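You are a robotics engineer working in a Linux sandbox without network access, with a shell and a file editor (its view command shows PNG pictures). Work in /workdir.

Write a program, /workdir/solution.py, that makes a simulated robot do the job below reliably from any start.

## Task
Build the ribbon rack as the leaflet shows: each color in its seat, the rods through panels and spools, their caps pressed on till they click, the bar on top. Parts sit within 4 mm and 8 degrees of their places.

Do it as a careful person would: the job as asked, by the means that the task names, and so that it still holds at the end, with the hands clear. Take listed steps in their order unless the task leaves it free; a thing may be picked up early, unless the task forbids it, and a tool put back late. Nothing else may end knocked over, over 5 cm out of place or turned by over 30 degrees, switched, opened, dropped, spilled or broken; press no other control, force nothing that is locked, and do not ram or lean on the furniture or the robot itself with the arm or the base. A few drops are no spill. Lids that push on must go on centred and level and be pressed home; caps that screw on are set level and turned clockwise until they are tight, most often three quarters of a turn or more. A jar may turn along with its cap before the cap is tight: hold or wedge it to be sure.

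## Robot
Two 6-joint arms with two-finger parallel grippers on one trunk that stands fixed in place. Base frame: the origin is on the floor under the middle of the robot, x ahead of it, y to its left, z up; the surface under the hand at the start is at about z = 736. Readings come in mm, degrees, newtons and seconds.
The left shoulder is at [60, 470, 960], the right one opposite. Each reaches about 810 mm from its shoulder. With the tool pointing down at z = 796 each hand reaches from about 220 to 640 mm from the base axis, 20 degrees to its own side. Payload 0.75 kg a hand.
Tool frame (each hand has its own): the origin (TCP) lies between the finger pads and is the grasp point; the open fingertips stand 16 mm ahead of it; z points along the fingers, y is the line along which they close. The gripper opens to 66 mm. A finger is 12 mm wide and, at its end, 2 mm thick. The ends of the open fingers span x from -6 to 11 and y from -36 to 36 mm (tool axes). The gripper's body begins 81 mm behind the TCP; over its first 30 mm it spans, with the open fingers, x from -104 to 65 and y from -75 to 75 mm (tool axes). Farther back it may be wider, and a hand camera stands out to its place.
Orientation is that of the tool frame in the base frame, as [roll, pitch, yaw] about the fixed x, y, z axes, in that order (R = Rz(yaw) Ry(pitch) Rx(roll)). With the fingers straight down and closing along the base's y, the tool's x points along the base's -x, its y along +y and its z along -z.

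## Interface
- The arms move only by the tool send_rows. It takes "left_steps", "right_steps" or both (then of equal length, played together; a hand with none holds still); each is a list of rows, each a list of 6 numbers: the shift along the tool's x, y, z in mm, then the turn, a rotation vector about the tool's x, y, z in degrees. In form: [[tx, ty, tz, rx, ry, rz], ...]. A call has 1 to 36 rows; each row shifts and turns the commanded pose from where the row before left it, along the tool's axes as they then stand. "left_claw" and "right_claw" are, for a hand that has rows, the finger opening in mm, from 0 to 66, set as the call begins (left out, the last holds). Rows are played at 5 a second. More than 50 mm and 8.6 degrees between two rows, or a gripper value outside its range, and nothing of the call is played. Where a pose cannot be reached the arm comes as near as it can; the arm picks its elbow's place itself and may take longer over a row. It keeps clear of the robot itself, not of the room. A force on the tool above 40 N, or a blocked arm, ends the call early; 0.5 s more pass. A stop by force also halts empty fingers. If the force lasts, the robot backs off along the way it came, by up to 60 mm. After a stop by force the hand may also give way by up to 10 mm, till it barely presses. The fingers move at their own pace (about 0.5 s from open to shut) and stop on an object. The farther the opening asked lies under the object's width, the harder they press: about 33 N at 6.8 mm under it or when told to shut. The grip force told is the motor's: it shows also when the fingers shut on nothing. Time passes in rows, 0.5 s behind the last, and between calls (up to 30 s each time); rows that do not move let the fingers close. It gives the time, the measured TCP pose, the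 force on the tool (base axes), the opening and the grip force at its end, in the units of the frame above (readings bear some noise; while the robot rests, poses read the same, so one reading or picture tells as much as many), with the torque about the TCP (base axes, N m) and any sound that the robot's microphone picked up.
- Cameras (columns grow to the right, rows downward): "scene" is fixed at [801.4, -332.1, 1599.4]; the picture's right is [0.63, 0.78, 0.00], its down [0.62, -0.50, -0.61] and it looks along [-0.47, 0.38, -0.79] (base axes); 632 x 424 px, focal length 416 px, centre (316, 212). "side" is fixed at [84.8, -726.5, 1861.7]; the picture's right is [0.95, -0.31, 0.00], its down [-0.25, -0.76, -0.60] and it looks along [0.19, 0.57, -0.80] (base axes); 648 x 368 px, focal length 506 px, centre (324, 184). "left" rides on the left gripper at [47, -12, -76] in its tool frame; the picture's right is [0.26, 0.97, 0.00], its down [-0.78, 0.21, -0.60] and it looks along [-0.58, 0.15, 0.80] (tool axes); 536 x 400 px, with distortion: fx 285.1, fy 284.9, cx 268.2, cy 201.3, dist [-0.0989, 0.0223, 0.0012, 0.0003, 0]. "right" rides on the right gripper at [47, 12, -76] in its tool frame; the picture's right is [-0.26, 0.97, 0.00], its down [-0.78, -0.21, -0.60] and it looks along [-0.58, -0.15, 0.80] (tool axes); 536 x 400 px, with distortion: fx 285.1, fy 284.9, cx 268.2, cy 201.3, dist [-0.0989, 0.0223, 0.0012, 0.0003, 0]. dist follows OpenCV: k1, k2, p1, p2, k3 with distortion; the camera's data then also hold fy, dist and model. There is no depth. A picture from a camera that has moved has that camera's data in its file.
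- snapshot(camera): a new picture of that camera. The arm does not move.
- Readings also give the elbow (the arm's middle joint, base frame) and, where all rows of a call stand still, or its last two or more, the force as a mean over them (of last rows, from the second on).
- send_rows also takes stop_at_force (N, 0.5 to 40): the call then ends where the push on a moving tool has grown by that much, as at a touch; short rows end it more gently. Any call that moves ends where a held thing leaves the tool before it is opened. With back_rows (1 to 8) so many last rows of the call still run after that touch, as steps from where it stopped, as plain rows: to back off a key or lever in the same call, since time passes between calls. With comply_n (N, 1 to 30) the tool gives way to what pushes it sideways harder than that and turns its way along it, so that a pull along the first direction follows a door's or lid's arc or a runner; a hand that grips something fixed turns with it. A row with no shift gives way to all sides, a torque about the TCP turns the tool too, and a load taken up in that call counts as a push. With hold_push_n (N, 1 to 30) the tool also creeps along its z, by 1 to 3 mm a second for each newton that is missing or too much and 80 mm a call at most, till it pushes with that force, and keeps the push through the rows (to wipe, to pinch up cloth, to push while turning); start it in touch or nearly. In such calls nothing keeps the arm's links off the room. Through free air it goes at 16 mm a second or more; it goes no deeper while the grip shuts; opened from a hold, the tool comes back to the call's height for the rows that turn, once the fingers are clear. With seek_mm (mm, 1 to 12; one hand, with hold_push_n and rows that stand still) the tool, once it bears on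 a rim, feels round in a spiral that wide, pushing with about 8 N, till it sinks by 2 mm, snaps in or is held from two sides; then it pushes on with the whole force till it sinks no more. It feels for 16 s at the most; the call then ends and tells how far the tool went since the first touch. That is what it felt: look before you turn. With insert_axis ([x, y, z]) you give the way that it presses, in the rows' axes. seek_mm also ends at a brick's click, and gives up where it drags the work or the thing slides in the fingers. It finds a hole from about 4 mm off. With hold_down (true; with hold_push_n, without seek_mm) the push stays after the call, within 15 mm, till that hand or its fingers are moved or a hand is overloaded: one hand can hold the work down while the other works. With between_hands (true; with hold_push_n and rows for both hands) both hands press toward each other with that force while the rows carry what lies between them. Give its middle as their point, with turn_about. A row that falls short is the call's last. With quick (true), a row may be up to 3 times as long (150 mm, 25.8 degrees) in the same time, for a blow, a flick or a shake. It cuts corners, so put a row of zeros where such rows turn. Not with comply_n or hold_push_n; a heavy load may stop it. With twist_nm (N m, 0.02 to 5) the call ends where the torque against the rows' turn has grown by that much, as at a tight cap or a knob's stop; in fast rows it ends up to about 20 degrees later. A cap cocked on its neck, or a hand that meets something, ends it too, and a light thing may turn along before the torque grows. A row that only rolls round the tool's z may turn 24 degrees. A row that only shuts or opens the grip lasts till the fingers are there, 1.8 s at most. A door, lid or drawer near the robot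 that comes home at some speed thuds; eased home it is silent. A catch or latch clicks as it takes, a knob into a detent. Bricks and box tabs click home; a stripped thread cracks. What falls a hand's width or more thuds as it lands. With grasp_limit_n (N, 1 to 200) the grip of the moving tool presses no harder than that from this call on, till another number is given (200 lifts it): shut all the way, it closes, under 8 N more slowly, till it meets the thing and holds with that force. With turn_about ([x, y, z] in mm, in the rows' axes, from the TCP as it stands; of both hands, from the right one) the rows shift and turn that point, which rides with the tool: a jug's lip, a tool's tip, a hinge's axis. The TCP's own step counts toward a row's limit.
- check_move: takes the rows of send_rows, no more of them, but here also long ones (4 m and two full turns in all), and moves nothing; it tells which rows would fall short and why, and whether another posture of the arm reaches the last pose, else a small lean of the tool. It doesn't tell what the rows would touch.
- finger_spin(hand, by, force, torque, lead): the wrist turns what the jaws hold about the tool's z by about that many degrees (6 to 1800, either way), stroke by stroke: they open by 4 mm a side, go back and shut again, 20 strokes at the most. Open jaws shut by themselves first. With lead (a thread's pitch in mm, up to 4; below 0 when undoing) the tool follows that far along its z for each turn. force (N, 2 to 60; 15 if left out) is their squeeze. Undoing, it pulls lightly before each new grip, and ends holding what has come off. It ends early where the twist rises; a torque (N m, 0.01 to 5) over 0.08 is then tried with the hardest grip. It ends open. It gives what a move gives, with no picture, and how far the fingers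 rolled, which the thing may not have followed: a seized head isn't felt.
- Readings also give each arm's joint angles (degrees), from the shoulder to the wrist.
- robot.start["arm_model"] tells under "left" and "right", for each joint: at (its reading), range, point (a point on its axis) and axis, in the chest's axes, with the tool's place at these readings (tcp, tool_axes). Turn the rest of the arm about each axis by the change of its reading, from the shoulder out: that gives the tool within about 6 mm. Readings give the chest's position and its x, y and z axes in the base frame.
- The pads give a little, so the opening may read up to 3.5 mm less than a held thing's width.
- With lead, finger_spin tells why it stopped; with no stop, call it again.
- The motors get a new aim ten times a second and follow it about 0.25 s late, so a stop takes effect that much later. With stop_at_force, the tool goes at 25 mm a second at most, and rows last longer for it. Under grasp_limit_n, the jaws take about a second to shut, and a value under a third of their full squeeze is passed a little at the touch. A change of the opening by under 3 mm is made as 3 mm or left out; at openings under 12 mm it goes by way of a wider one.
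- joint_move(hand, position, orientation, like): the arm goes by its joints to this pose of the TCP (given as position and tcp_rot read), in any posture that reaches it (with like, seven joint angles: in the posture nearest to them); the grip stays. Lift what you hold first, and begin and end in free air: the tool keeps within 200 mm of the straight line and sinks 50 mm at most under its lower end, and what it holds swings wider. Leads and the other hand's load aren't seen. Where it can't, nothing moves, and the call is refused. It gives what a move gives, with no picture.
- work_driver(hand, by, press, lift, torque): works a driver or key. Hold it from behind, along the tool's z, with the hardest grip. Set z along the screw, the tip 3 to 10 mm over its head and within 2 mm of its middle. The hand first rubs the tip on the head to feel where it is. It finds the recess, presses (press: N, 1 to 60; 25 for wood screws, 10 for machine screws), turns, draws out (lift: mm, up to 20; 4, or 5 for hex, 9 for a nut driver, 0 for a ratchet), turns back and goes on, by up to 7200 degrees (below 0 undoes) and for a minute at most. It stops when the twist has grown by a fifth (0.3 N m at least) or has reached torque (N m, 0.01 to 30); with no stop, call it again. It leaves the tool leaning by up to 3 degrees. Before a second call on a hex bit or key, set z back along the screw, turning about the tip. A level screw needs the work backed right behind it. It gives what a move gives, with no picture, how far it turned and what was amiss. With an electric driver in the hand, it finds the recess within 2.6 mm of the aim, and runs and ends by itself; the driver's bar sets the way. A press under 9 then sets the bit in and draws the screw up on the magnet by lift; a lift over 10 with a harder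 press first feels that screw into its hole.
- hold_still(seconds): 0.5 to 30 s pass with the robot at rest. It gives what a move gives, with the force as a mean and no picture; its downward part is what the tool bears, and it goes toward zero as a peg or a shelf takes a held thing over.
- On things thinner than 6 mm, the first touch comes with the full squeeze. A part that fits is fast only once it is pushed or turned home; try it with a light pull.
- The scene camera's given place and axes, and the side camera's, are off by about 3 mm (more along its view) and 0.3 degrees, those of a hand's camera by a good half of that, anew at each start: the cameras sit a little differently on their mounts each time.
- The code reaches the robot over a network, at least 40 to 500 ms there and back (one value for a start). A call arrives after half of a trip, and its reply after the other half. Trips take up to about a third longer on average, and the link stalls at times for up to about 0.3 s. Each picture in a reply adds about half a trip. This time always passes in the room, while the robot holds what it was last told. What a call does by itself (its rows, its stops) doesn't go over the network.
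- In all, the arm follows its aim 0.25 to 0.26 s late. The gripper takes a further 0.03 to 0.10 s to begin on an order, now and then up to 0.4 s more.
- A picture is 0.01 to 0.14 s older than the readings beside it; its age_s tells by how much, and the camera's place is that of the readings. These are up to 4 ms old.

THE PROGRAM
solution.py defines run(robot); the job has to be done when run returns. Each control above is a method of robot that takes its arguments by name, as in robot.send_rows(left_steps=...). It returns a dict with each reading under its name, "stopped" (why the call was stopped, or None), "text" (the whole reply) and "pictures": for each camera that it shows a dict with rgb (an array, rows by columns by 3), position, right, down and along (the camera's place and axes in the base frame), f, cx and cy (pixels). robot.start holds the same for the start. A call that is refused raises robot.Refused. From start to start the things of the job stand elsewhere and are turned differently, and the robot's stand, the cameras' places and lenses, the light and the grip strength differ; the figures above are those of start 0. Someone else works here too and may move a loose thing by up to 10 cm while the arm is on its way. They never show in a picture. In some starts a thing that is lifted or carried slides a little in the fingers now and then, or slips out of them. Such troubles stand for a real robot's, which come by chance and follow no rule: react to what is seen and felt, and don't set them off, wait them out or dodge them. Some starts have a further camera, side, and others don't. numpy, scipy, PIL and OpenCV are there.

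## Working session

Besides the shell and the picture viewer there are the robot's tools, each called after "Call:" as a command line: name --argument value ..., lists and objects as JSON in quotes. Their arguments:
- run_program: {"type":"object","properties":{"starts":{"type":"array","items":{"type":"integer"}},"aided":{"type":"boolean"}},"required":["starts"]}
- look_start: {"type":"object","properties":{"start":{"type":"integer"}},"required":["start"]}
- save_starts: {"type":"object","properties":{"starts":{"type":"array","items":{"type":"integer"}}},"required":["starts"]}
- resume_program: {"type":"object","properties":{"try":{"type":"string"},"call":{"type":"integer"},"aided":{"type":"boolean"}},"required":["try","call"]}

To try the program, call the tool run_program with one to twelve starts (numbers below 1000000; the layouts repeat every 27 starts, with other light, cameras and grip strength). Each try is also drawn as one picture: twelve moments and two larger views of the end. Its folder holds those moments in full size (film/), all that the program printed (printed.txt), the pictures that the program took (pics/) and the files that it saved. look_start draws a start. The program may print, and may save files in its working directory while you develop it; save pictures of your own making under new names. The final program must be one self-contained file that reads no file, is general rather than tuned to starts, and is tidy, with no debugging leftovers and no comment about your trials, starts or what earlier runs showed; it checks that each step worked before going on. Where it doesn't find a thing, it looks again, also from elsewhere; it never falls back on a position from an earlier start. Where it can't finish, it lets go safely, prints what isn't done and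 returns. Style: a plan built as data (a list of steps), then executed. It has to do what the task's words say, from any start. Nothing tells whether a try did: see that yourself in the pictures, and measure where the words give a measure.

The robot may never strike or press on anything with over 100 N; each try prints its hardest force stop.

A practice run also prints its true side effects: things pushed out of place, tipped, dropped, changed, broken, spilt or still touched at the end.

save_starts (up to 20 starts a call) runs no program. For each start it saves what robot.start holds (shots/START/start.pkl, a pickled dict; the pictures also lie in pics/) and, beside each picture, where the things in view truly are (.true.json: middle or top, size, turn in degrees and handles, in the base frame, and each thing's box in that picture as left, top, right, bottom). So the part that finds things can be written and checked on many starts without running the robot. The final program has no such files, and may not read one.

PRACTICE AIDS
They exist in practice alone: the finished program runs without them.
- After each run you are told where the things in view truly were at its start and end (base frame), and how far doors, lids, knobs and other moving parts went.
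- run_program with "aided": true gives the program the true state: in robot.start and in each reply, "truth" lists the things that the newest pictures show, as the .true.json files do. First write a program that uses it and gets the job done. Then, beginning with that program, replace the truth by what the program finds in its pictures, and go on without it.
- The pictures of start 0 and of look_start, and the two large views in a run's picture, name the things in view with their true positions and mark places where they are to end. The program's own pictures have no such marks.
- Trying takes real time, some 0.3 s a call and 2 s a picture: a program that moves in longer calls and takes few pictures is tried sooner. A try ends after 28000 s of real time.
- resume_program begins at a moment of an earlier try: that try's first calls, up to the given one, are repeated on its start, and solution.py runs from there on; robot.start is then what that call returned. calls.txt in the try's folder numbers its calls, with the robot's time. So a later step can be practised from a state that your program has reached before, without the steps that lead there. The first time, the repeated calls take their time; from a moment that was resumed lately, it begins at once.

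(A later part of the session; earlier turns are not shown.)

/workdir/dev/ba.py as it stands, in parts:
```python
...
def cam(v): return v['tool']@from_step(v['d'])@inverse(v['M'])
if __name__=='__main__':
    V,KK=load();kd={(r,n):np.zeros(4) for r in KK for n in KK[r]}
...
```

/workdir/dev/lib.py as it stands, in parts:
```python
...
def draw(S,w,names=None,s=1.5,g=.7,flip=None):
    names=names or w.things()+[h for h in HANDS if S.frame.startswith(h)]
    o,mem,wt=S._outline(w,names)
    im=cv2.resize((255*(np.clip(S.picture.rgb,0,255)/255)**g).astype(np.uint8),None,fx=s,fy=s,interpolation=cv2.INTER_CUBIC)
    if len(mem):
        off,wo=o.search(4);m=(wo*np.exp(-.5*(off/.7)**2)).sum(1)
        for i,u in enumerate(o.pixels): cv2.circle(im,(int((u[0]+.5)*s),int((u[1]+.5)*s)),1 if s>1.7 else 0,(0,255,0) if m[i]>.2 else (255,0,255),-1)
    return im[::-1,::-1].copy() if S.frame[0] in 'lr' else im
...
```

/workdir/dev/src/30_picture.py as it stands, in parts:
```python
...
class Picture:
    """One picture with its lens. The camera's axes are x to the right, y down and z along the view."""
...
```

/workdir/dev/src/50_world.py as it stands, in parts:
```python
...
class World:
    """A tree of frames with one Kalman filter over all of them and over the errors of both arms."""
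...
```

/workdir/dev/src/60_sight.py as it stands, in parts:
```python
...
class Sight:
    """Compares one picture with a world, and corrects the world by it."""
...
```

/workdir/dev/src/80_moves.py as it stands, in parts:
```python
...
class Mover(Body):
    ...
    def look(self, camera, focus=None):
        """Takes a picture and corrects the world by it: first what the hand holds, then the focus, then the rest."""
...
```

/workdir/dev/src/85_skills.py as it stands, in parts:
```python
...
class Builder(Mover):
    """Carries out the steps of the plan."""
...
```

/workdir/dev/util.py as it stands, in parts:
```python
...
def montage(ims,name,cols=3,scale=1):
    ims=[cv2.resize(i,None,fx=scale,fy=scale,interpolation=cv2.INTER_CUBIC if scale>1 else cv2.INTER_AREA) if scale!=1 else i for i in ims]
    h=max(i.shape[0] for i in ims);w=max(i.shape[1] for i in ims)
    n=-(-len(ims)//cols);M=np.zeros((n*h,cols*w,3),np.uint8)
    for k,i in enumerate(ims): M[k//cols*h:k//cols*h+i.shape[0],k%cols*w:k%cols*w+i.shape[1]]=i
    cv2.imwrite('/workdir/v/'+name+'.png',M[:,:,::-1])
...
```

Call:
run_program --starts '[23]' --aided true

```text
start 23: the program ran to its end; ended at 160 s after 118 calls; force stops 0; side effects: none; picture: runs/013_start23/film.png
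truly, at the start (base frame, mm): oak rack base middle [427.0, -42.0, 755.0], turned 94.0 degrees; red ribbon spool middle [363.0, 159.0, 768.0], turned -164.0 degrees; orange ribbon spool middle [304.0, -292.0, 768.0], turned -178.0 degrees; yellow ribbon spool middle [334.0, 259.0, 768.0], turned -164.0 degrees; green ribbon spool middle [300.0, -188.0, 768.0], turned -178.0 degrees; blue ribbon spool middle [308.0, -396.0, 768.0], turned -178.0 degrees; purple ribbon spool middle [378.0, 109.0, 768.0], turned -164.0 degrees; pink ribbon spool middle [306.0, -344.0, 768.0], turned -178.0 degrees; teal ribbon spool middle [320.0, 309.0, 768.0], turned -164.0 degrees; brown ribbon spool middle [302.0, -240.0, 768.0], turned -178.0 degrees; black ribbon spool middle [349.0, 209.0, 768.0], turned -164.0 degrees; white end panel middle [426.0, -231.0, 791.0], turned -77.0 degrees; white end panel middle [437.0, -280.0, 791.0], turned -77.0 degrees; wooden rod middle [481.0, 252.0, 759.0], turned 177.0 degrees; wooden rod middle [533.0, 250.0, 759.0], turned 177.0 degrees; oak tie bar middle [591.0, -12.0, 748.0], turned 97.0 degrees
truly, at the end (base frame, mm): oak rack base middle [427.0, -42.0, 755.0], turned 94.0 degrees; red ribbon spool middle [364.0, 158.0, 769.0], turned -164.0 degrees; orange ribbon spool middle [304.0, -292.0, 768.0], turned -178.0 degrees; yellow ribbon spool middle [335.0, 258.0, 769.0], turned -164.0 degrees; green ribbon spool middle [300.0, -188.0, 768.0], turned -178.0 degrees; blue ribbon spool middle [308.0, -396.0, 768.0], turned -178.0 degrees; purple ribbon spool middle [459.0, 13.0, 780.0], turned 4.0 degrees; pink ribbon spool middle [306.0, -344.0, 768.0], turned -178.0 degrees; teal ribbon spool middle [462.0, -22.0, 782.0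], turned -58.0 degrees; brown ribbon spool middle [302.0, -240.0, 768.0], turned -178.0 degrees; black ribbon spool middle [463.0, -71.0, 782.0], turned -56.0 degrees; white end panel middle [426.0, -231.0, 791.0], turned -77.0 degrees; white end panel middle [437.0, -280.0, 791.0], turned -77.0 degrees; wooden rod middle [481.0, 252.0, 759.0], turned 177.0 degrees; wooden rod middle [533.0, 250.0, 759.0], turned 177.0 degrees; oak tie bar middle [591.0, -12.0, 748.0], turned 97.0 degrees
```

```bash
cd /workdir/dev; export OMP_NUM_THREADS=1 OPENBLAS_NUM_THREADS=1; cat > lk.py <<'E'
"""lk.py run n1 n2 ... : overlay after refit (suffix p = prior)"""
from lib import *
import zlib,os
def rundir(r): return glob.glob(f'/workdir/runs/{r}*')[0]
def load(r,n):
    c,d,wv,tr=pickle.loads(zlib.decompress(open(rundir(r)+'/looks/%04d.pkl'%n,'rb').read()))
    d['rgb']=cv2.imdecode(d['rgb'],1);w=World();vars(w).update(wv);return c,Sight(c,Picture(d)),w,tr
def numbers(r): return sorted(int(f[:4]) for f in os.listdir(rundir(r)+'/looks'))
def relook(c,S,w,focus='base'):
    b=Builder.__new__(Builder);b.world=w;b.snapshot=lambda c:S;b.look(c,focus);return b
if __name__=='__main__':
    r=sys.argv[1];N=numbers(r);ims=[];A=sys.argv[2:];sc=2 if len(A)==1 else 1.5 if len(A)<=2 else 1 if len(A)<=6 else .8
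    for a in A:
        n=min(N,key=lambda k:abs(k-int(a.rstrip('pr'))));c,S,w,tr=load(r,n)
        if a[-1] not in 'pr': relook(c,S,w)
        im=draw(S,w,s=sc,names=[c] if a[-1]=='r' else None);cv2.putText(im,str(n),(5,20),0,.6,(255,255,0),2);ims.append(im)
    montage(ims,'a',min(len(A),3 if len(A)<=6 else 4))
E
cut -c1-190 ../runs/013_start23/log.txt | head -78; python lk.py 013 30 33 38 44 47 52 56 60
```

```text
[0] STEP 0 find_kit [] real 0 t 0.00
[2]   mv l [ 298.4  441.3 1060.4] dq [-47.28 -50.91  48.39  -0.     1.42 -46.97] short [ 0.25  0.03  0.05  0.02 -0.53  0.73] F [4.5, -2.3, 2.5] w 66.00
[4]   mv r [ 299.6 -439.1 1060. ] dq [-28.47 -28.76  25.36   0.     2.07 -28.17] short [-0.29 -0.28  0.22  0.08 -0.44  0.13] F [3.9, 1.2, 1.8] w 66.00
[8] search stand 0 [0.66 0.28 0.11 0.07 0.05 0.03] side camera
[8] search second tray 0 [0.47 0.35 0.15 0.12 0.   0.  ] right camera
[8] search base 0 [0.8  0.79 0.68 0.67 0.16 0.14] scene camera
[8] search cradle 0 [0.46 0.44 0.33 0.31 0.06 0.05] scene camera
[8] search first tray 0 [0.38 0.25 0.14 0.09 0.02 0.02] left camera
[8] search bar 0 [0.69 0.68 0.52 0.5  0.16 0.15] side camera
[9]   mv l [ 330.4  200.6 1038.4] dq [ 39.    27.36 -24.43  -0.33  -1.17  40.85] short [ 0.19  0.1  -0.44 -0.14  0.43  0.15] F [-2.9, 5.8, -2.5] w 66.00
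[10]   mv r [ 331.3 -200.2 1038.8] dq [ 39.24  26.58 -23.8   -3.18  -2.74  42.35] short [ 0.14 -0.15 -0.04  0.1   0.15 -0.25] F [-3.5, -5.1, -2.0] w 66.00
[15]   mv l [ 398.4  326.8 1039.4] dq [-23.29  -2.67   2.93  -0.03   0.05 -58.32] short [-0.68 -0.06 -0.06  0.27 -0.12 -0.62] F [6.1, -2.8, 2.1] w 66.00
[16]   mv r [ 396.9 -331.6 1037.9] dq [-22.87  -3.04   3.71   0.74  -0.86 -58.37] short [ 0.19  0.41 -0.88 -0.18  0.12 -0.07] F [2.6, 1.9, -0.1] w 66.00
[20] STEP 1 set_in ['purple spool'] real 43 t 36.20
[21]   mv r [ 301.1 -439.6 1060.7] dq [-15.03 -23.62  19.85  -0.42   3.33  19.74] short [-0.12 -0.01  0.16  0.08  0.23  0.24] F [4.8, 1.9, 1.1] w 66.00
[22]   mv l [379.6 113.4 844.8] dq [ 23.83  27.37  -1.89   3.5  -30.91 -16.89] short [-0.11 -0.72  0.53 -0.21 -0.5   0.11] F [0.2, -0.6, 3.4] w 66.00
[24]   mv l [382.6 113.7 821.4] dq [-0.46  1.95  1.75  0.33 -4.76 -0.71] short [ 0.09  0.08 -0.06  0.15 -0.28 -0.01] F [0.2, -0.4, 2.8] w 66.00
[26]   mv l [387.1 104.7 783.6] dq [ 0.32  5.33 -0.25  0.55 -5.37 -0.29] short [ 0.06  0.33  0.38 -0.17  0.24  0.11] F [-3.3, 3.9, 2.4] w 66.00
[28]   mv l [383.9 108.5 777.8] dq [ 0.04  0.31  0.35 -0.09  0.3   0.11] short [-0.14  0.14 -0.57  0.52  0.78 -0.49] F [2.1, -0.4, 2.7] w 66.00
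[29]  align left True calls 4 [-0.73  0.19 -1.    0.48  0.14  0.13]
[30] grasp purple spool 45.10 33.10
[31]   mv l [383.1 107.8 822.6] dq [ 0.   -4.96 -1.09 -0.31  6.05  0.48] short [ 0.03  0.12 -0.12 -0.4   0.33  0.38] F [2.0, -1.8, -4.1] w 45.10
[32] in hand [ 1.52  0.07  1.7  -0.23  0.04 -0.23]
[33]   mv l [463.7  12.9 841.3] dq [  3.63  19.96 -40.98 -10.61  14.86  -4.81] short [ 0.02 -0.24  0.33  0.09 -0.34 -0.21] F [-9.2, 11.1, 0.7] w 45.10
[35]   mv l [464.2  11.4 832.8] dq [ 0.04  0.37  1.05 -0.03 -1.75  0.  ] short [ 0.01 -0.45  0.57  0.06 -0.23  0.  ] F [1.5, -2.0, 2.4] w 45.10
[36]  align purple spool True calls 2 [-0.31 -0.6   1.76  0.09 -0.06 -0.05]
[37]   mv l [463.2  12.1 806.8] dq [ 0.04  1.65  1.95 -0.27 -3.68  0.52] short [ 0.05  0.2  -0.26 -0.17  0.1  -0.08] F [2.1, -1.7, 2.5] w 45.10
[38]  align purple spool True calls 2 [ 0.59  0.13 -0.35  0.08  0.05 -0.12]
[39]   mv l [465.3  10.2 805.3] dq [ 0.05  0.5  -0.11 -0.11 -0.4   0.01] short [ 0.01  0.22  0.09  0.08  0.39 -0.09] F [-3.2, 4.2, 1.1] w 45.10
[40] down 13.00 [-1.84 -1.75 -3.23 -0.44  0.62 -0.09]
[41]   mv l [462.3  12.7 797.4] dq [ 0.03  0.56  0.13  0.02  0.07 -0.07] short [-0.11  0.09 -0.42  0.23  0.04 -0.27] F [2.2, -1.4, 2.6] w 45.10
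[42] down 9.50 [ 0.72  1.35  1.31  0.   -0.32 -0.04]
[43]   mv l [466.   11.5 797.7] dq [-0.14  0.31 -0.16  0.22 -0.44 -0.19] short [ 0.09  0.21 -0.01  0.19  0.32  0.01] F [-6.2, 6.5, 1.6] w 45.10
[44] down 6.00 [-0.26 -2.38 -2.46 -0.5   0.34  0.08]
[45]   mv l [467.5  11.9 796.7] dq [ 0.11  0.6  -0.1   0.2   0.08  0.13] short [ 0.14  0.65 -0.47  0.51  0.79 -0.27] F [1.6, -1.9, 2.3] w 45.10
[46] down 2.50 [-0.37 -3.39 -4.96 -0.92  0.66 -0.2 ]
[47]   mv l [465.3  12.4 790.8] dq [ 0.11  1.07 -0.62  0.49  0.58 -0.32] short [ 0.09  0.36 -0.24  0.18  0.17  0.08] F [-6.6, 9.8, 1.8] w 45.10
[48] down -1.00 [ 0.63 -1.52 -2.53 -0.33  0.28 -0.03]
[50]   mv l [453.1  19.2 834.6] dq [ 0.58 -6.66  3.4   0.09  3.32  0.15] short [ 0.05 -0.23 -0.32  0.11 -0.12 -0.15] F [8.2, -10.5, -3.0] w 55.00
[51]   mv l [449.5  23.  853.8] dq [ 0.24 -2.33  0.63  0.05  1.72  0.01] short [ 0.1   0.57 -1.18  0.34  0.92  0.01] F [8.9, -11.1, -2.9] w 66.00
[52] seated purple spool [ 0.15  0.62 -0.87 -0.33  0.43 -0.1 ] (0.75 0.93) (0.86 1.00)
[52] STEP 2 set_in ['teal spool'] real 94 t 74.50
[53]   mv l [334.7 283.2 844.3] dq [-11.27 -28.75  54.83  -3.19   1.02   4.32] short [-0.04  0.3  -0.13 -0.17  0.17  0.22] F [0.6, -1.5, 2.3] w 66.00
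[55]   mv l [333.2 291.2 818.4] dq [-0.71  2.45  2.57 -0.82 -4.71  0.72] short [-0.13  0.03  0.06  0.26  0.04 -0.18] F [1.3, -0.5, 3.2] w 66.00
[57]   mv l [327.9 304.5 776.3] dq [-1.31  4.47  3.28 -1.06 -7.59  0.82] short [-0.09 -0.37 -0.02  0.15  0.03 -0.08] F [-0.8, -0.2, 1.6] w 66.00
[59]   mv l [328.8 304.8 777.7] dq [-0.05 -0.38  0.    0.    0.   -0.19] short [ 0.15 -0.1  -0.02 -0.1  -0.    0.01] F [2.6, -2.8, -4.2] w 66.00
[60]  align left True calls 4 [-0.54 -0.15 -0.5  -0.11 -0.28  0.11]
[61] grasp teal spool 45.10 33.20
[62]   mv l [329.7 303.7 823.6] dq [ 0.   -6.59 -0.88  1.07  7.34 -1.93] short [-0.02 -0.01  0.17 -0.04 -0.08 -0.03] F [0.0, -1.5, -4.7] w 45.10
[63] in hand [ 0.75 -0.04  0.02  0.05 -0.62 -0.03]
[64]   mv l [466.1 -35.7 845.1] dq [ 12.69  36.37 -70.62  13.32  -2.84 170.84] short [-0.03  0.71 -1.16 -0.29  0.78 -0.06] F [1.4, -1.3, 2.0] w 45.10
[66]   mv l [466.9 -33.7 832.1] dq [ 0.04  1.75 -1.7  -0.28  0.34  0.26] short [ 0.06  0.05 -0.57  0.03 -0.03  0.16] F [-9.2, 11.1, 1.3] w 45.10
[68]   mv l [467.9 -37.5 836.2] dq [ 0.   -0.17  0.    0.2  -0.7   0.  ] short [-0.04 -0.28  0.76 -0.11 -0.44  0.  ] F [0.1, -0.3, -2.4] w 45.10
[69]  align teal spool True calls 4 [-1.28 -0.19 -1.25 -0.02  0.41  0.08]
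[70]   mv l [468.7 -36.6 805.9] dq [ 0.03  2.11  1.46 -0.23 -3.24  0.07] short [ 0.03 -0.16  0.04 -0.03  0.33 -0.03] F [-1.5, 2.6, 2.2] w 45.10
[72]   mv l [468.3 -36.3 808.2] dq [ 0.   -0.18  0.    0.    0.46  0.  ] short [ 0.02 -0.23  0.71  0.   -0.71 -0.  ] F [5.4, -5.8, -2.9] w 45.10
[73]  align teal spool True calls 4 [-0.25 -0.62 -1.26  0.2  -0.31 -0.  ]
[74]   mv l [470.6 -38.2 810. ] dq [ 0.03 -0.09  1.32  0.05 -1.6  -0.03] short [-0.01 -0.1   1.43  0.36 -0.89 -0.23] F [9.9, -12.0, -3.4] w 45.10
[75] down 13.00 [-2.38 -2.44 -6.81 -0.39  0.4  -0.13]
[76]   mv l [470.2 -38.2 805.3] dq [ 0.01  0.34  1.21  0.18 -1.01 -0.21] short [ 0.06  0.19  0.52 -0.04  0.07  0.29] F [1.6, -0.7, 8.3] w 45.10
[77] down 9.50 [-2.55 -2.18 -5.33 -0.52  0.68  0.24]
[78]   mv l [470.4 -38.8 805. ] dq [ 0.05  0.53  0.47 -0.11 -0.15  0.34] short [ 0.05  0.46  0.58 -0.11 -0.05  0.14] F [-4.6, 6.8, 5.9] w 45.10
[79] down 6.00 [-3.13 -2.61 -8.77 -0.54  0.8   0.1 ]
[80]   mv l [471.2 -39.9 804.6] dq [ 0.05  0.73  0.72 -0.09 -0.49  0.17] short [0.02 0.65 0.7  0.01 0.02 0.07] F [-1.5, 2.1, 9.9] w 45.10
[81] down 2.50 [ -4.19  -3.47 -12.13  -0.78   1.06   0.03]
[82]   mv l [472.  -40.5 804.7] dq [ 0.04  0.99  0.78  0.01 -0.45  0.06] short [ 0.04  1.06  0.48  0.03  0.26 -0.04] F [-2.1, 4.6, 11.7] w 45.10
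[83] down -1.00 [ -5.43  -4.31 -15.53  -1.05   1.54  -0.11]
[85]   mv l [461.9 -22.7 842.7] dq [-0.1  -9.06  8.68  0.04  0.39 -0.11] short [ 0.21  0.04  0.69  0.12 -0.    0.09] F [8.4, -11.6, -1.8] w 55.00
[86]   mv l [457.6 -16.4 862.3] dq [-0.04 -3.26  2.6   0.01  0.66 -0.03] short [-0.02  0.06  0.12  0.21 -0.14 -0.13] F [7.8, -12.2, -2.0] w 66.00
[87] seated teal spool [ -6.23  -4.49 -14.69  -1.04   0.18  -0.4 ] (0.13 1.00) (0.14 1.00)
[87] STEP 3 set_in ['black spool'] real 160 t 118.80
[88]   mv l [359.6 249.7 837.4] dq [ -29.85  -32.41   67.42   48.39  -10.39 -230.58] short [ 0.15 -0.15 -0.02  0.18 -0.05 -0.18] F [0.6, -0.7, 2.7] w 66.00
[90]   mv l [360.8 230.7 816.5] dq [ 2.53  4.29 -0.6   4.67 -3.43 -3.69] short [-0.15 -0.11  0.43 -0.21 -0.25  0.11] F [-4.7, 1.8, 1.2] w 66.00
[92]   mv l [358.8 211.  780.5] dq [ 3.4   6.66 -1.13  7.31 -4.69 -5.48] short [ 0.03  0.07  0.19  0.51 -0.07 -0.48] F [-4.4, 2.4, 3.8] w 66.00
[93]  align left True calls 2 [ 0.23 -0.49  1.08  0.06 -0.34 -0.04]
[94] grasp black spool 45.80 33.00
[95]   mv l [359.1 208.6 826.2] dq [ 0.   -7.34 -0.33 -8.79  4.23 10.89] short [-0.11  0.06  0.04 -0.38  0.21  0.39] F [-1.2, 1.0, -4.8] w 45.80
[96] in hand [-0.43  0.05 -1.33 -0.13  0.16  0.24]
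```

View /workdir/v/a.png

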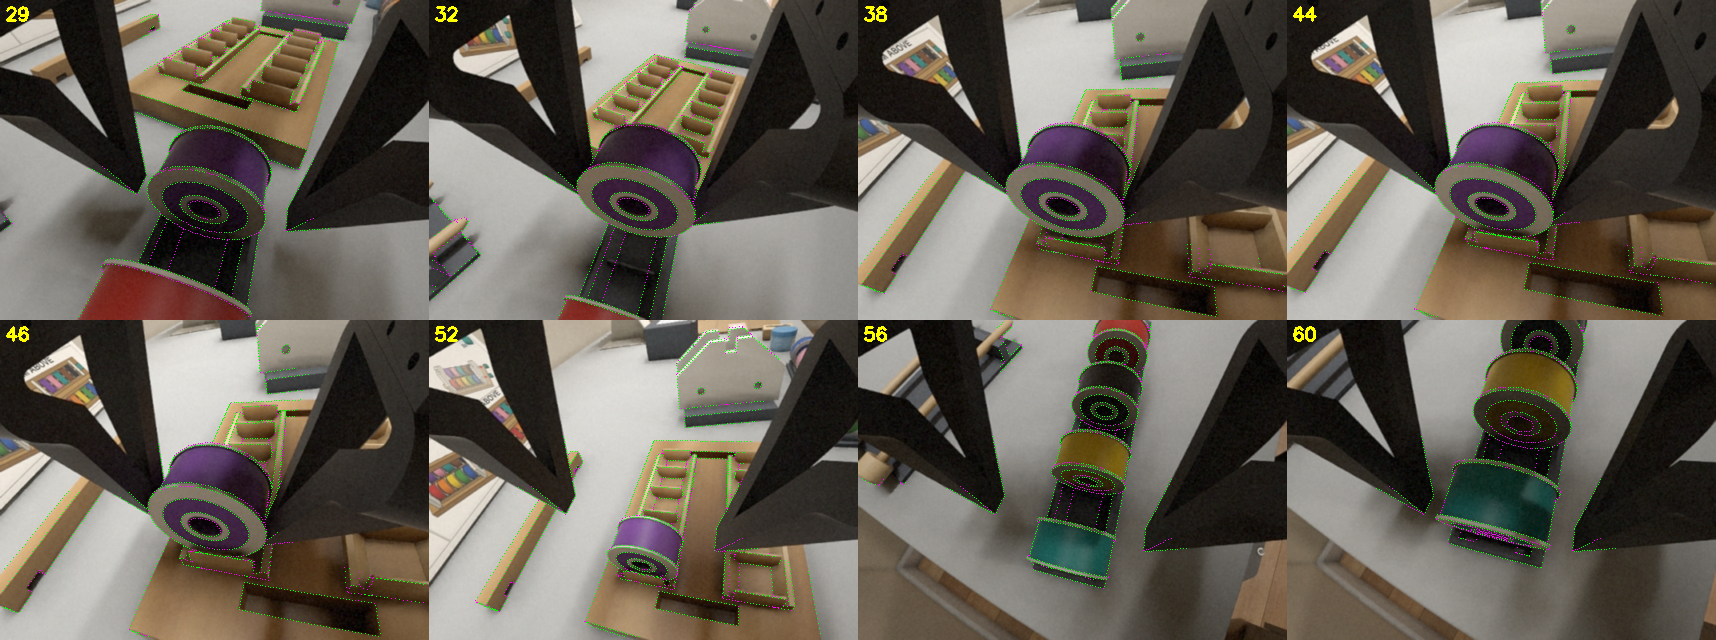

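```bash
cd /workdir/dev; wc -l src/*.py wrap.py; cat src/00_head.py src/10_solids.py src/20_kit.py
```

```text
   90 src/00_head.py
   62 src/10_solids.py
  122 src/20_kit.py
  179 src/30_picture.py
   55 src/40_kin.py
  151 src/50_world.py
  210 src/60_sight.py
   77 src/70_drive.py
   81 src/72_reach.py
   55 src/75_body.py
  144 src/80_moves.py
  116 src/85_skills.py
   60 wrap.py
 1402 total
"""Builds the ribbon rack with two soft arms.

The cameras' pictures are matched against models of the parts; one Kalman filter holds the places of
all things together with the errors of the arms and the cameras. The job is the list PLAN at the end
of this file. Lengths are in mm, angles in radians, forces in N.
"""
import collections
import contextlib
import copy
import functools
import itertools

import cv2
import numpy as np
from scipy.spatial.transform import Rotation

DEG = np.pi / 180
X, Y, Z = np.eye(3)
HANDS = ("left", "right")


class Trouble(Exception):
    """A step did not work out."""


# ---------------------------------------------------------------------------------------------------
# Rigid motions

def unit(v):
    return v / np.maximum(np.linalg.norm(v, axis=-1, keepdims=True), 1e-12)


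def skew(v):
    return np.array([[0, -v[2], v[1]], [v[2], 0, -v[0]], [-v[1], v[0], 0]], float)


def shift(x=0.0, y=0.0, z=0.0):
    pose = np.eye(4)
    pose[:3, 3] = x, y, z
    return pose


def turn(axis, angle):
    k, pose = skew(axis), np.eye(4)
    pose[:3, :3] += np.sin(angle) * k + (1 - np.cos(angle)) * k @ k
    return pose


def inverse(pose):
    back = np.eye(4)
    back[:3, :3] = pose[:3, :3].T
    back[:3, 3] = -pose[:3, 3] @ pose[:3, :3]
    return back


def apply(pose, points):
    return np.asarray(points, float) @ pose[:3, :3].T + pose[:3, 3]


def from_step(step):
    """The pose that a shift followed by a rotation vector leads to."""
    pose = turn(unit(np.asarray(step[3:], float)), np.linalg.norm(step[3:]))
    pose[:3, 3] = step[:3]
    return pose


def step_between(a, b):
    """The shift and rotation vector that lead from pose a to pose b, in the axes of a."""
    between = inverse(a) @ b
    return np.r_[between[:3, 3], Rotation.from_matrix(between[:3, :3]).as_rotvec()]


def gap_between(a, b):
    """Distance and angle between two poses."""
    step = step_between(a, b)
    return np.linalg.norm(step[:3]), np.linalg.norm(step[3:])


def adjoint(pose):
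    """Maps a small step in the axes of the pose to the same motion in the axes that it is given in."""
    out = np.zeros((6, 6))
    out[:3, :3] = out[3:, 3:] = pose[:3, :3]
    out[:3, 3:] = skew(pose[:3, 3]) @ pose[:3, :3]
    return out


def heading(pose):
    return np.arctan2(pose[1, 0], pose[0, 0])


# ---------------------------------------------------------------------------------------------------
# Shapes

class Solid:
    """A convex solid spanned between two parallel polygons with equally many corners."""

    def __init__(self, first, second, stuff):
        a, b = np.array(first, float), np.array(second, float)
        a_next, b_next = np.roll(a, -1, 0), np.roll(b, -1, 0)
        self.stuff = stuff
        self.corners = np.vstack([a, b])
        self.middle = self.corners.mean(0)
        self.radius = np.linalg.norm(self.corners - self.middle, axis=1).max()
        lid = np.cross(a[1] - a[0], a[2] - a[0])
        normals = unit(np.vstack([np.cross(b_next - a, b - a_next), lid, lid]))
        on_face = np.vstack([a, a[0], b[0]])
        self.normals = normals * np.sign(np.sum(normals * (on_face - self.middle), 1))[:, None]
        self.offsets = np.sum(self.normals * on_face, 1)
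        sides, lids = self.normals[:-2], np.repeat(self.normals[-2:], len(a), 0)
        self.edges = np.stack([np.vstack([a, b, a]), np.vstack([a_next, b_next, b]),
                               np.vstack([sides] * 3), np.vstack([lids, np.roll(sides, 1, 0)])], 1)

    def hit(self, eye, rays):
        """Where unit rays from the eye enter the solid (infinite if they miss), and the normals there."""
        slopes = rays @ self.normals.T
        slopes[np.abs(slopes) < 1e-9] = 1e-9
        reach = (self.offsets - self.normals @ eye) / slopes
        entries = np.where(slopes < 0, reach, -np.inf)
        face = entries.argmax(1)
        entry = entries[np.arange(len(rays)), face]
        leave = np.where(slopes > 0, reach, np.inf).min(1)
        return np.where((entry < leave) & (entry > 0), entry, np.inf), self.normals[face]


def prism(x0, x1, outline, stuff):
    return Solid([(x0, y, z) for y, z in outline], [(x1, y, z) for y, z in outline], stuff)


def box(xs, ys, zs, stuff):
    return prism(*xs, [(ys[0], zs[0]), (ys[1], zs[0]), (ys[1], zs[1]), (ys[0], zs[1])], stuff)


def drum(x0, x1, radius, stuff, y=0.0, z=0.0, end_radius=None):
    """A cylinder or cone along x, as a polygon of the same mean radius."""
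    count = 32 if radius > 12 else 20
    angles = np.arange(count) * 2 * np.pi / count
    circle = np.c_[0 * angles, np.cos(angles), np.sin(angles)] * (1 + (np.pi / count) ** 2 / 4)
    return Solid(circle * radius + (x0, y, z), circle * (end_radius or radius) + (x1, y, z), stuff)


class Shape:
    """Solids that move together. Edges of 'bulk' solids are not looked for: these only hide others."""

    def __init__(self, solids):
        self.solids = solids
        self.middles = np.array([s.middle for s in solids])
        self.radii = np.array([s.radius for s in solids])
        self.corners = np.vstack([s.corners for s in solids])
        self.edges = np.vstack([np.zeros((0, 4, 3))] + [s.edges for s in solids if s.stuff != "bulk"])
        self.sharp = np.sum(self.edges[:, 2] * self.edges[:, 3], 1) < np.cos(25 * DEG)


# ---------------------------------------------------------------------------------------------------
# The kit. Round parts have their axis along x; holders have their origin on the table.

COLOURS = dict(  # as multiples of the table's grey
    table=(1, 1, 1), oak=(1.04, .79, .54), pine=(1, .8, .56), white=(.88, .84, .76), slate=(.42, .43, .47),
    bore=(.25, .21, .17), slot=(.45, .3, .17), finger=(.16, .15, .13), bulk=(.16, .15, .13), cap=(.36, .8, .77),
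    red=(.85, .21, .16), orange=(1.15, .6, .17), yellow=(1.1, .9, .15), green=(.39, .73, .31),
    blue=(.26, .44, .87), purple=(.53, .29, .67), pink=(1.18, .72, .83), teal=(.15, .6, .58),
    brown=(.6, .35, .2), black=(.17, .15, .15), flange=(.88, .84, .76))
STUFFS = list(COLOURS)
TABLE, BULK = STUFFS.index("table"), STUFFS.index("bulk")
PAINTED = [number for number, stuff in enumerate(STUFFS) if stuff not in ("bore", "slot", "finger", "flange")]
TABLE_LEVEL, DARK_LEVEL = 140.0, 8.0
LOG_COLOURS = np.log(np.array(list(COLOURS.values())) * TABLE_LEVEL + DARK_LEVEL)

PLATE_TOP, ROW_Y, SEAT_PITCH, PANEL_X = 18.0, 36.0, 26.2, 75.5
HOLE_Z, NOTCH_Z, PANEL_TOP, TENON_LENGTH = 22.8, 67.0, 81.0, 15.0
ROD_LENGTH, HEAD_LENGTH, BAR_NOTCH = 172.3, 17.0, 6.0


def seats(y, z, half_length, dividers, stuff):
    """Two sloping rails with dividers between them."""
    rail = ((10.4, 0), (20.3, 0), (20.3, 7.3), (17.2, 7.3))
    ridge = ((-1.4, 0), (1.4, 0), (1.4, 10.3), (0, 13), (-1.4, 10.3))
    return ([prism(-half_length, half_length, [(y + side * a, z + b) for a, b in rail], stuff) for side in (-1, 1)]
            + [Solid(*[[(x + a, y + side * 14.2, z + b) for a, b in ridge] for side in (-1, 1)], stuff)
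               for x in dividers])


def base_shape():
    solids = [box((-100, 100), (-70, 70), (0, PLATE_TOP), "oak")]
    for side in (-1, 1):
        solids.append(box(side * PANEL_X + np.r_[-5.75, 5.75], (-25.8, 25.8), (17, PLATE_TOP + 0.02), "slot"))
        solids += seats(side * ROW_Y, PLATE_TOP, 67, (np.arange(6) - 2.5) * SEAT_PITCH, "pine")
    return Shape(solids)


def spool_shape(colour):
    return Shape([drum(-10.4, 10.4, 21.7, colour), drum(-11.1, -9.7, 23, "flange"), drum(9.7, 11.1, 23, "flange"),
                  drum(-11.12, 11.12, 16.8, colour), drum(-11.14, 11.14, 9.5, "flange"),
                  drum(-11.16, 11.16, 6.2, "bore")])


def panel_shape():
    outline = [(-66, 0), (66, 0), (66, 45.3), (40.5, NOTCH_Z), (-40.5, NOTCH_Z), (-66, 45.3)]
    solids = [prism(-5, 5, outline, "white"), box((-5, 5), (-25, 25), (-TENON_LENGTH, 0), "white")]
    for side in (-1, 1):
        ear = [(side * y, z) for y, z in ((6.75, NOTCH_Z), (40.5, NOTCH_Z), (24, PANEL_TOP), (6.75, PANEL_TOP))]
        solids += [prism(-5, 5, ear, "white"), drum(-5.02, 5.02, 4.5, "bore", side * ROW_Y, HOLE_Z)]
    return Shape(solids)


def rod_shape():
    return Shape([drum(-HEAD_LENGTH, 0, 11, "pine"), drum(-1, ROD_LENGTH - 4.3, 3.9, "pine"),
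                  drum(ROD_LENGTH - 4.3, ROD_LENGTH, 3.9, "pine", end_radius=1.7)])


def cap_shape():
    return Shape([drum(-8.5, 8.5, 10.8, "cap"), drum(-8.52, 0, 4, "finger")])


def bar_shape():
    feet = ((-94, -PANEL_X - 6.2), (6.2 - PANEL_X, PANEL_X - 6.2), (PANEL_X + 6.2, 94))
    return Shape([box((-94, 94), (-6, 6), (BAR_NOTCH, 18), "oak")]
                 + [box(xs, (-6, 6), (0, BAR_NOTCH), "oak") for xs in feet])


def tray_shape():
    return Shape([box((-123, 123), (-24, 24), (0, 5), "slate")] + seats(0, 5, 119, (), "slate"))


def stand_shape():
    return Shape([box((-25, 75), (-60, 60), (0, 17.5), "slate"), box((75, 165), (-60, 60), (0, 7), "slate")])


def cradle_shape():
    return Shape([box((-7.2, 163.5), (-40, 40), (0, 4.6), "slate")]
                 + [box((x - 4, x + 4), ys, (4.6, 21.8), "slate") for x in (16, 140.7)
                    for ys in ((-40, -30), (-22, 22), (30, 40))])


@functools.lru_cache
def finger_shape(opening):
    """Both fingers in the tool's axes, from sections given as (z, least x, most x, inner face, outer face)."""
    def piece(side, stuff, *sections):
        return Solid(*[[(x, side * (opening / 2 + y), z) for x, y in ((a, near), (b, near), (b, far), (a, far))]
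                       for z, a, b, near, far in sections], stuff)

    widest = (-41, -32, 33, 3, 27)
    return Shape([solid for side in (-1, 1) for solid in (
        piece(side, "finger", (16, -0.8, 9.6, 0, 0.3), (-20, -13.4, 15.7, 3.4, 19.5)),
        piece(side, "bulk", (-15, -14, 17, 1, 19), widest),
        piece(side, "bulk", widest, (-72, -28, 28, 3, 32)))])


def tray(*colours):
    return {f"{colour} spool": shift(52 * (place - 2), 0, 28.5) for place, colour in enumerate(colours)}


PACKING = {  # what stands on the table, with the parts that come in it
    "base": {},
    "first tray": tray("teal", "yellow", "black", "red", "purple"),
    "second tray": tray("green", "brown", "orange", "pink", "blue"),
    "stand": {"first panel": shift(0, 0, 18.4), "second panel": shift(50, 0, 18.4),
              "first cap": shift(134.8, 28.9, 18.5), "second cap": shift(134.8, -28.9, 18.5)},
    "cradle": {"first rod": shift(0, 26, 20.7), "second rod": shift(0, -26, 20.7)},
    "bar": {}}


def kind_of(name):
    return name.split()[-1]


def shape_of(name):
    makers = dict(base=base_shape, tray=tray_shape, stand=stand_shape, cradle=cradle_shape, bar=bar_shape,
                  panel=panel_shape, rod=rod_shape, cap=cap_shape, spool=lambda: spool_shape(name.split()[0]))
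    return makers[kind_of(name)]()


SHAPES = {name: shape_of(name) for holder, parts in PACKING.items() for name in (holder, *parts)}
```

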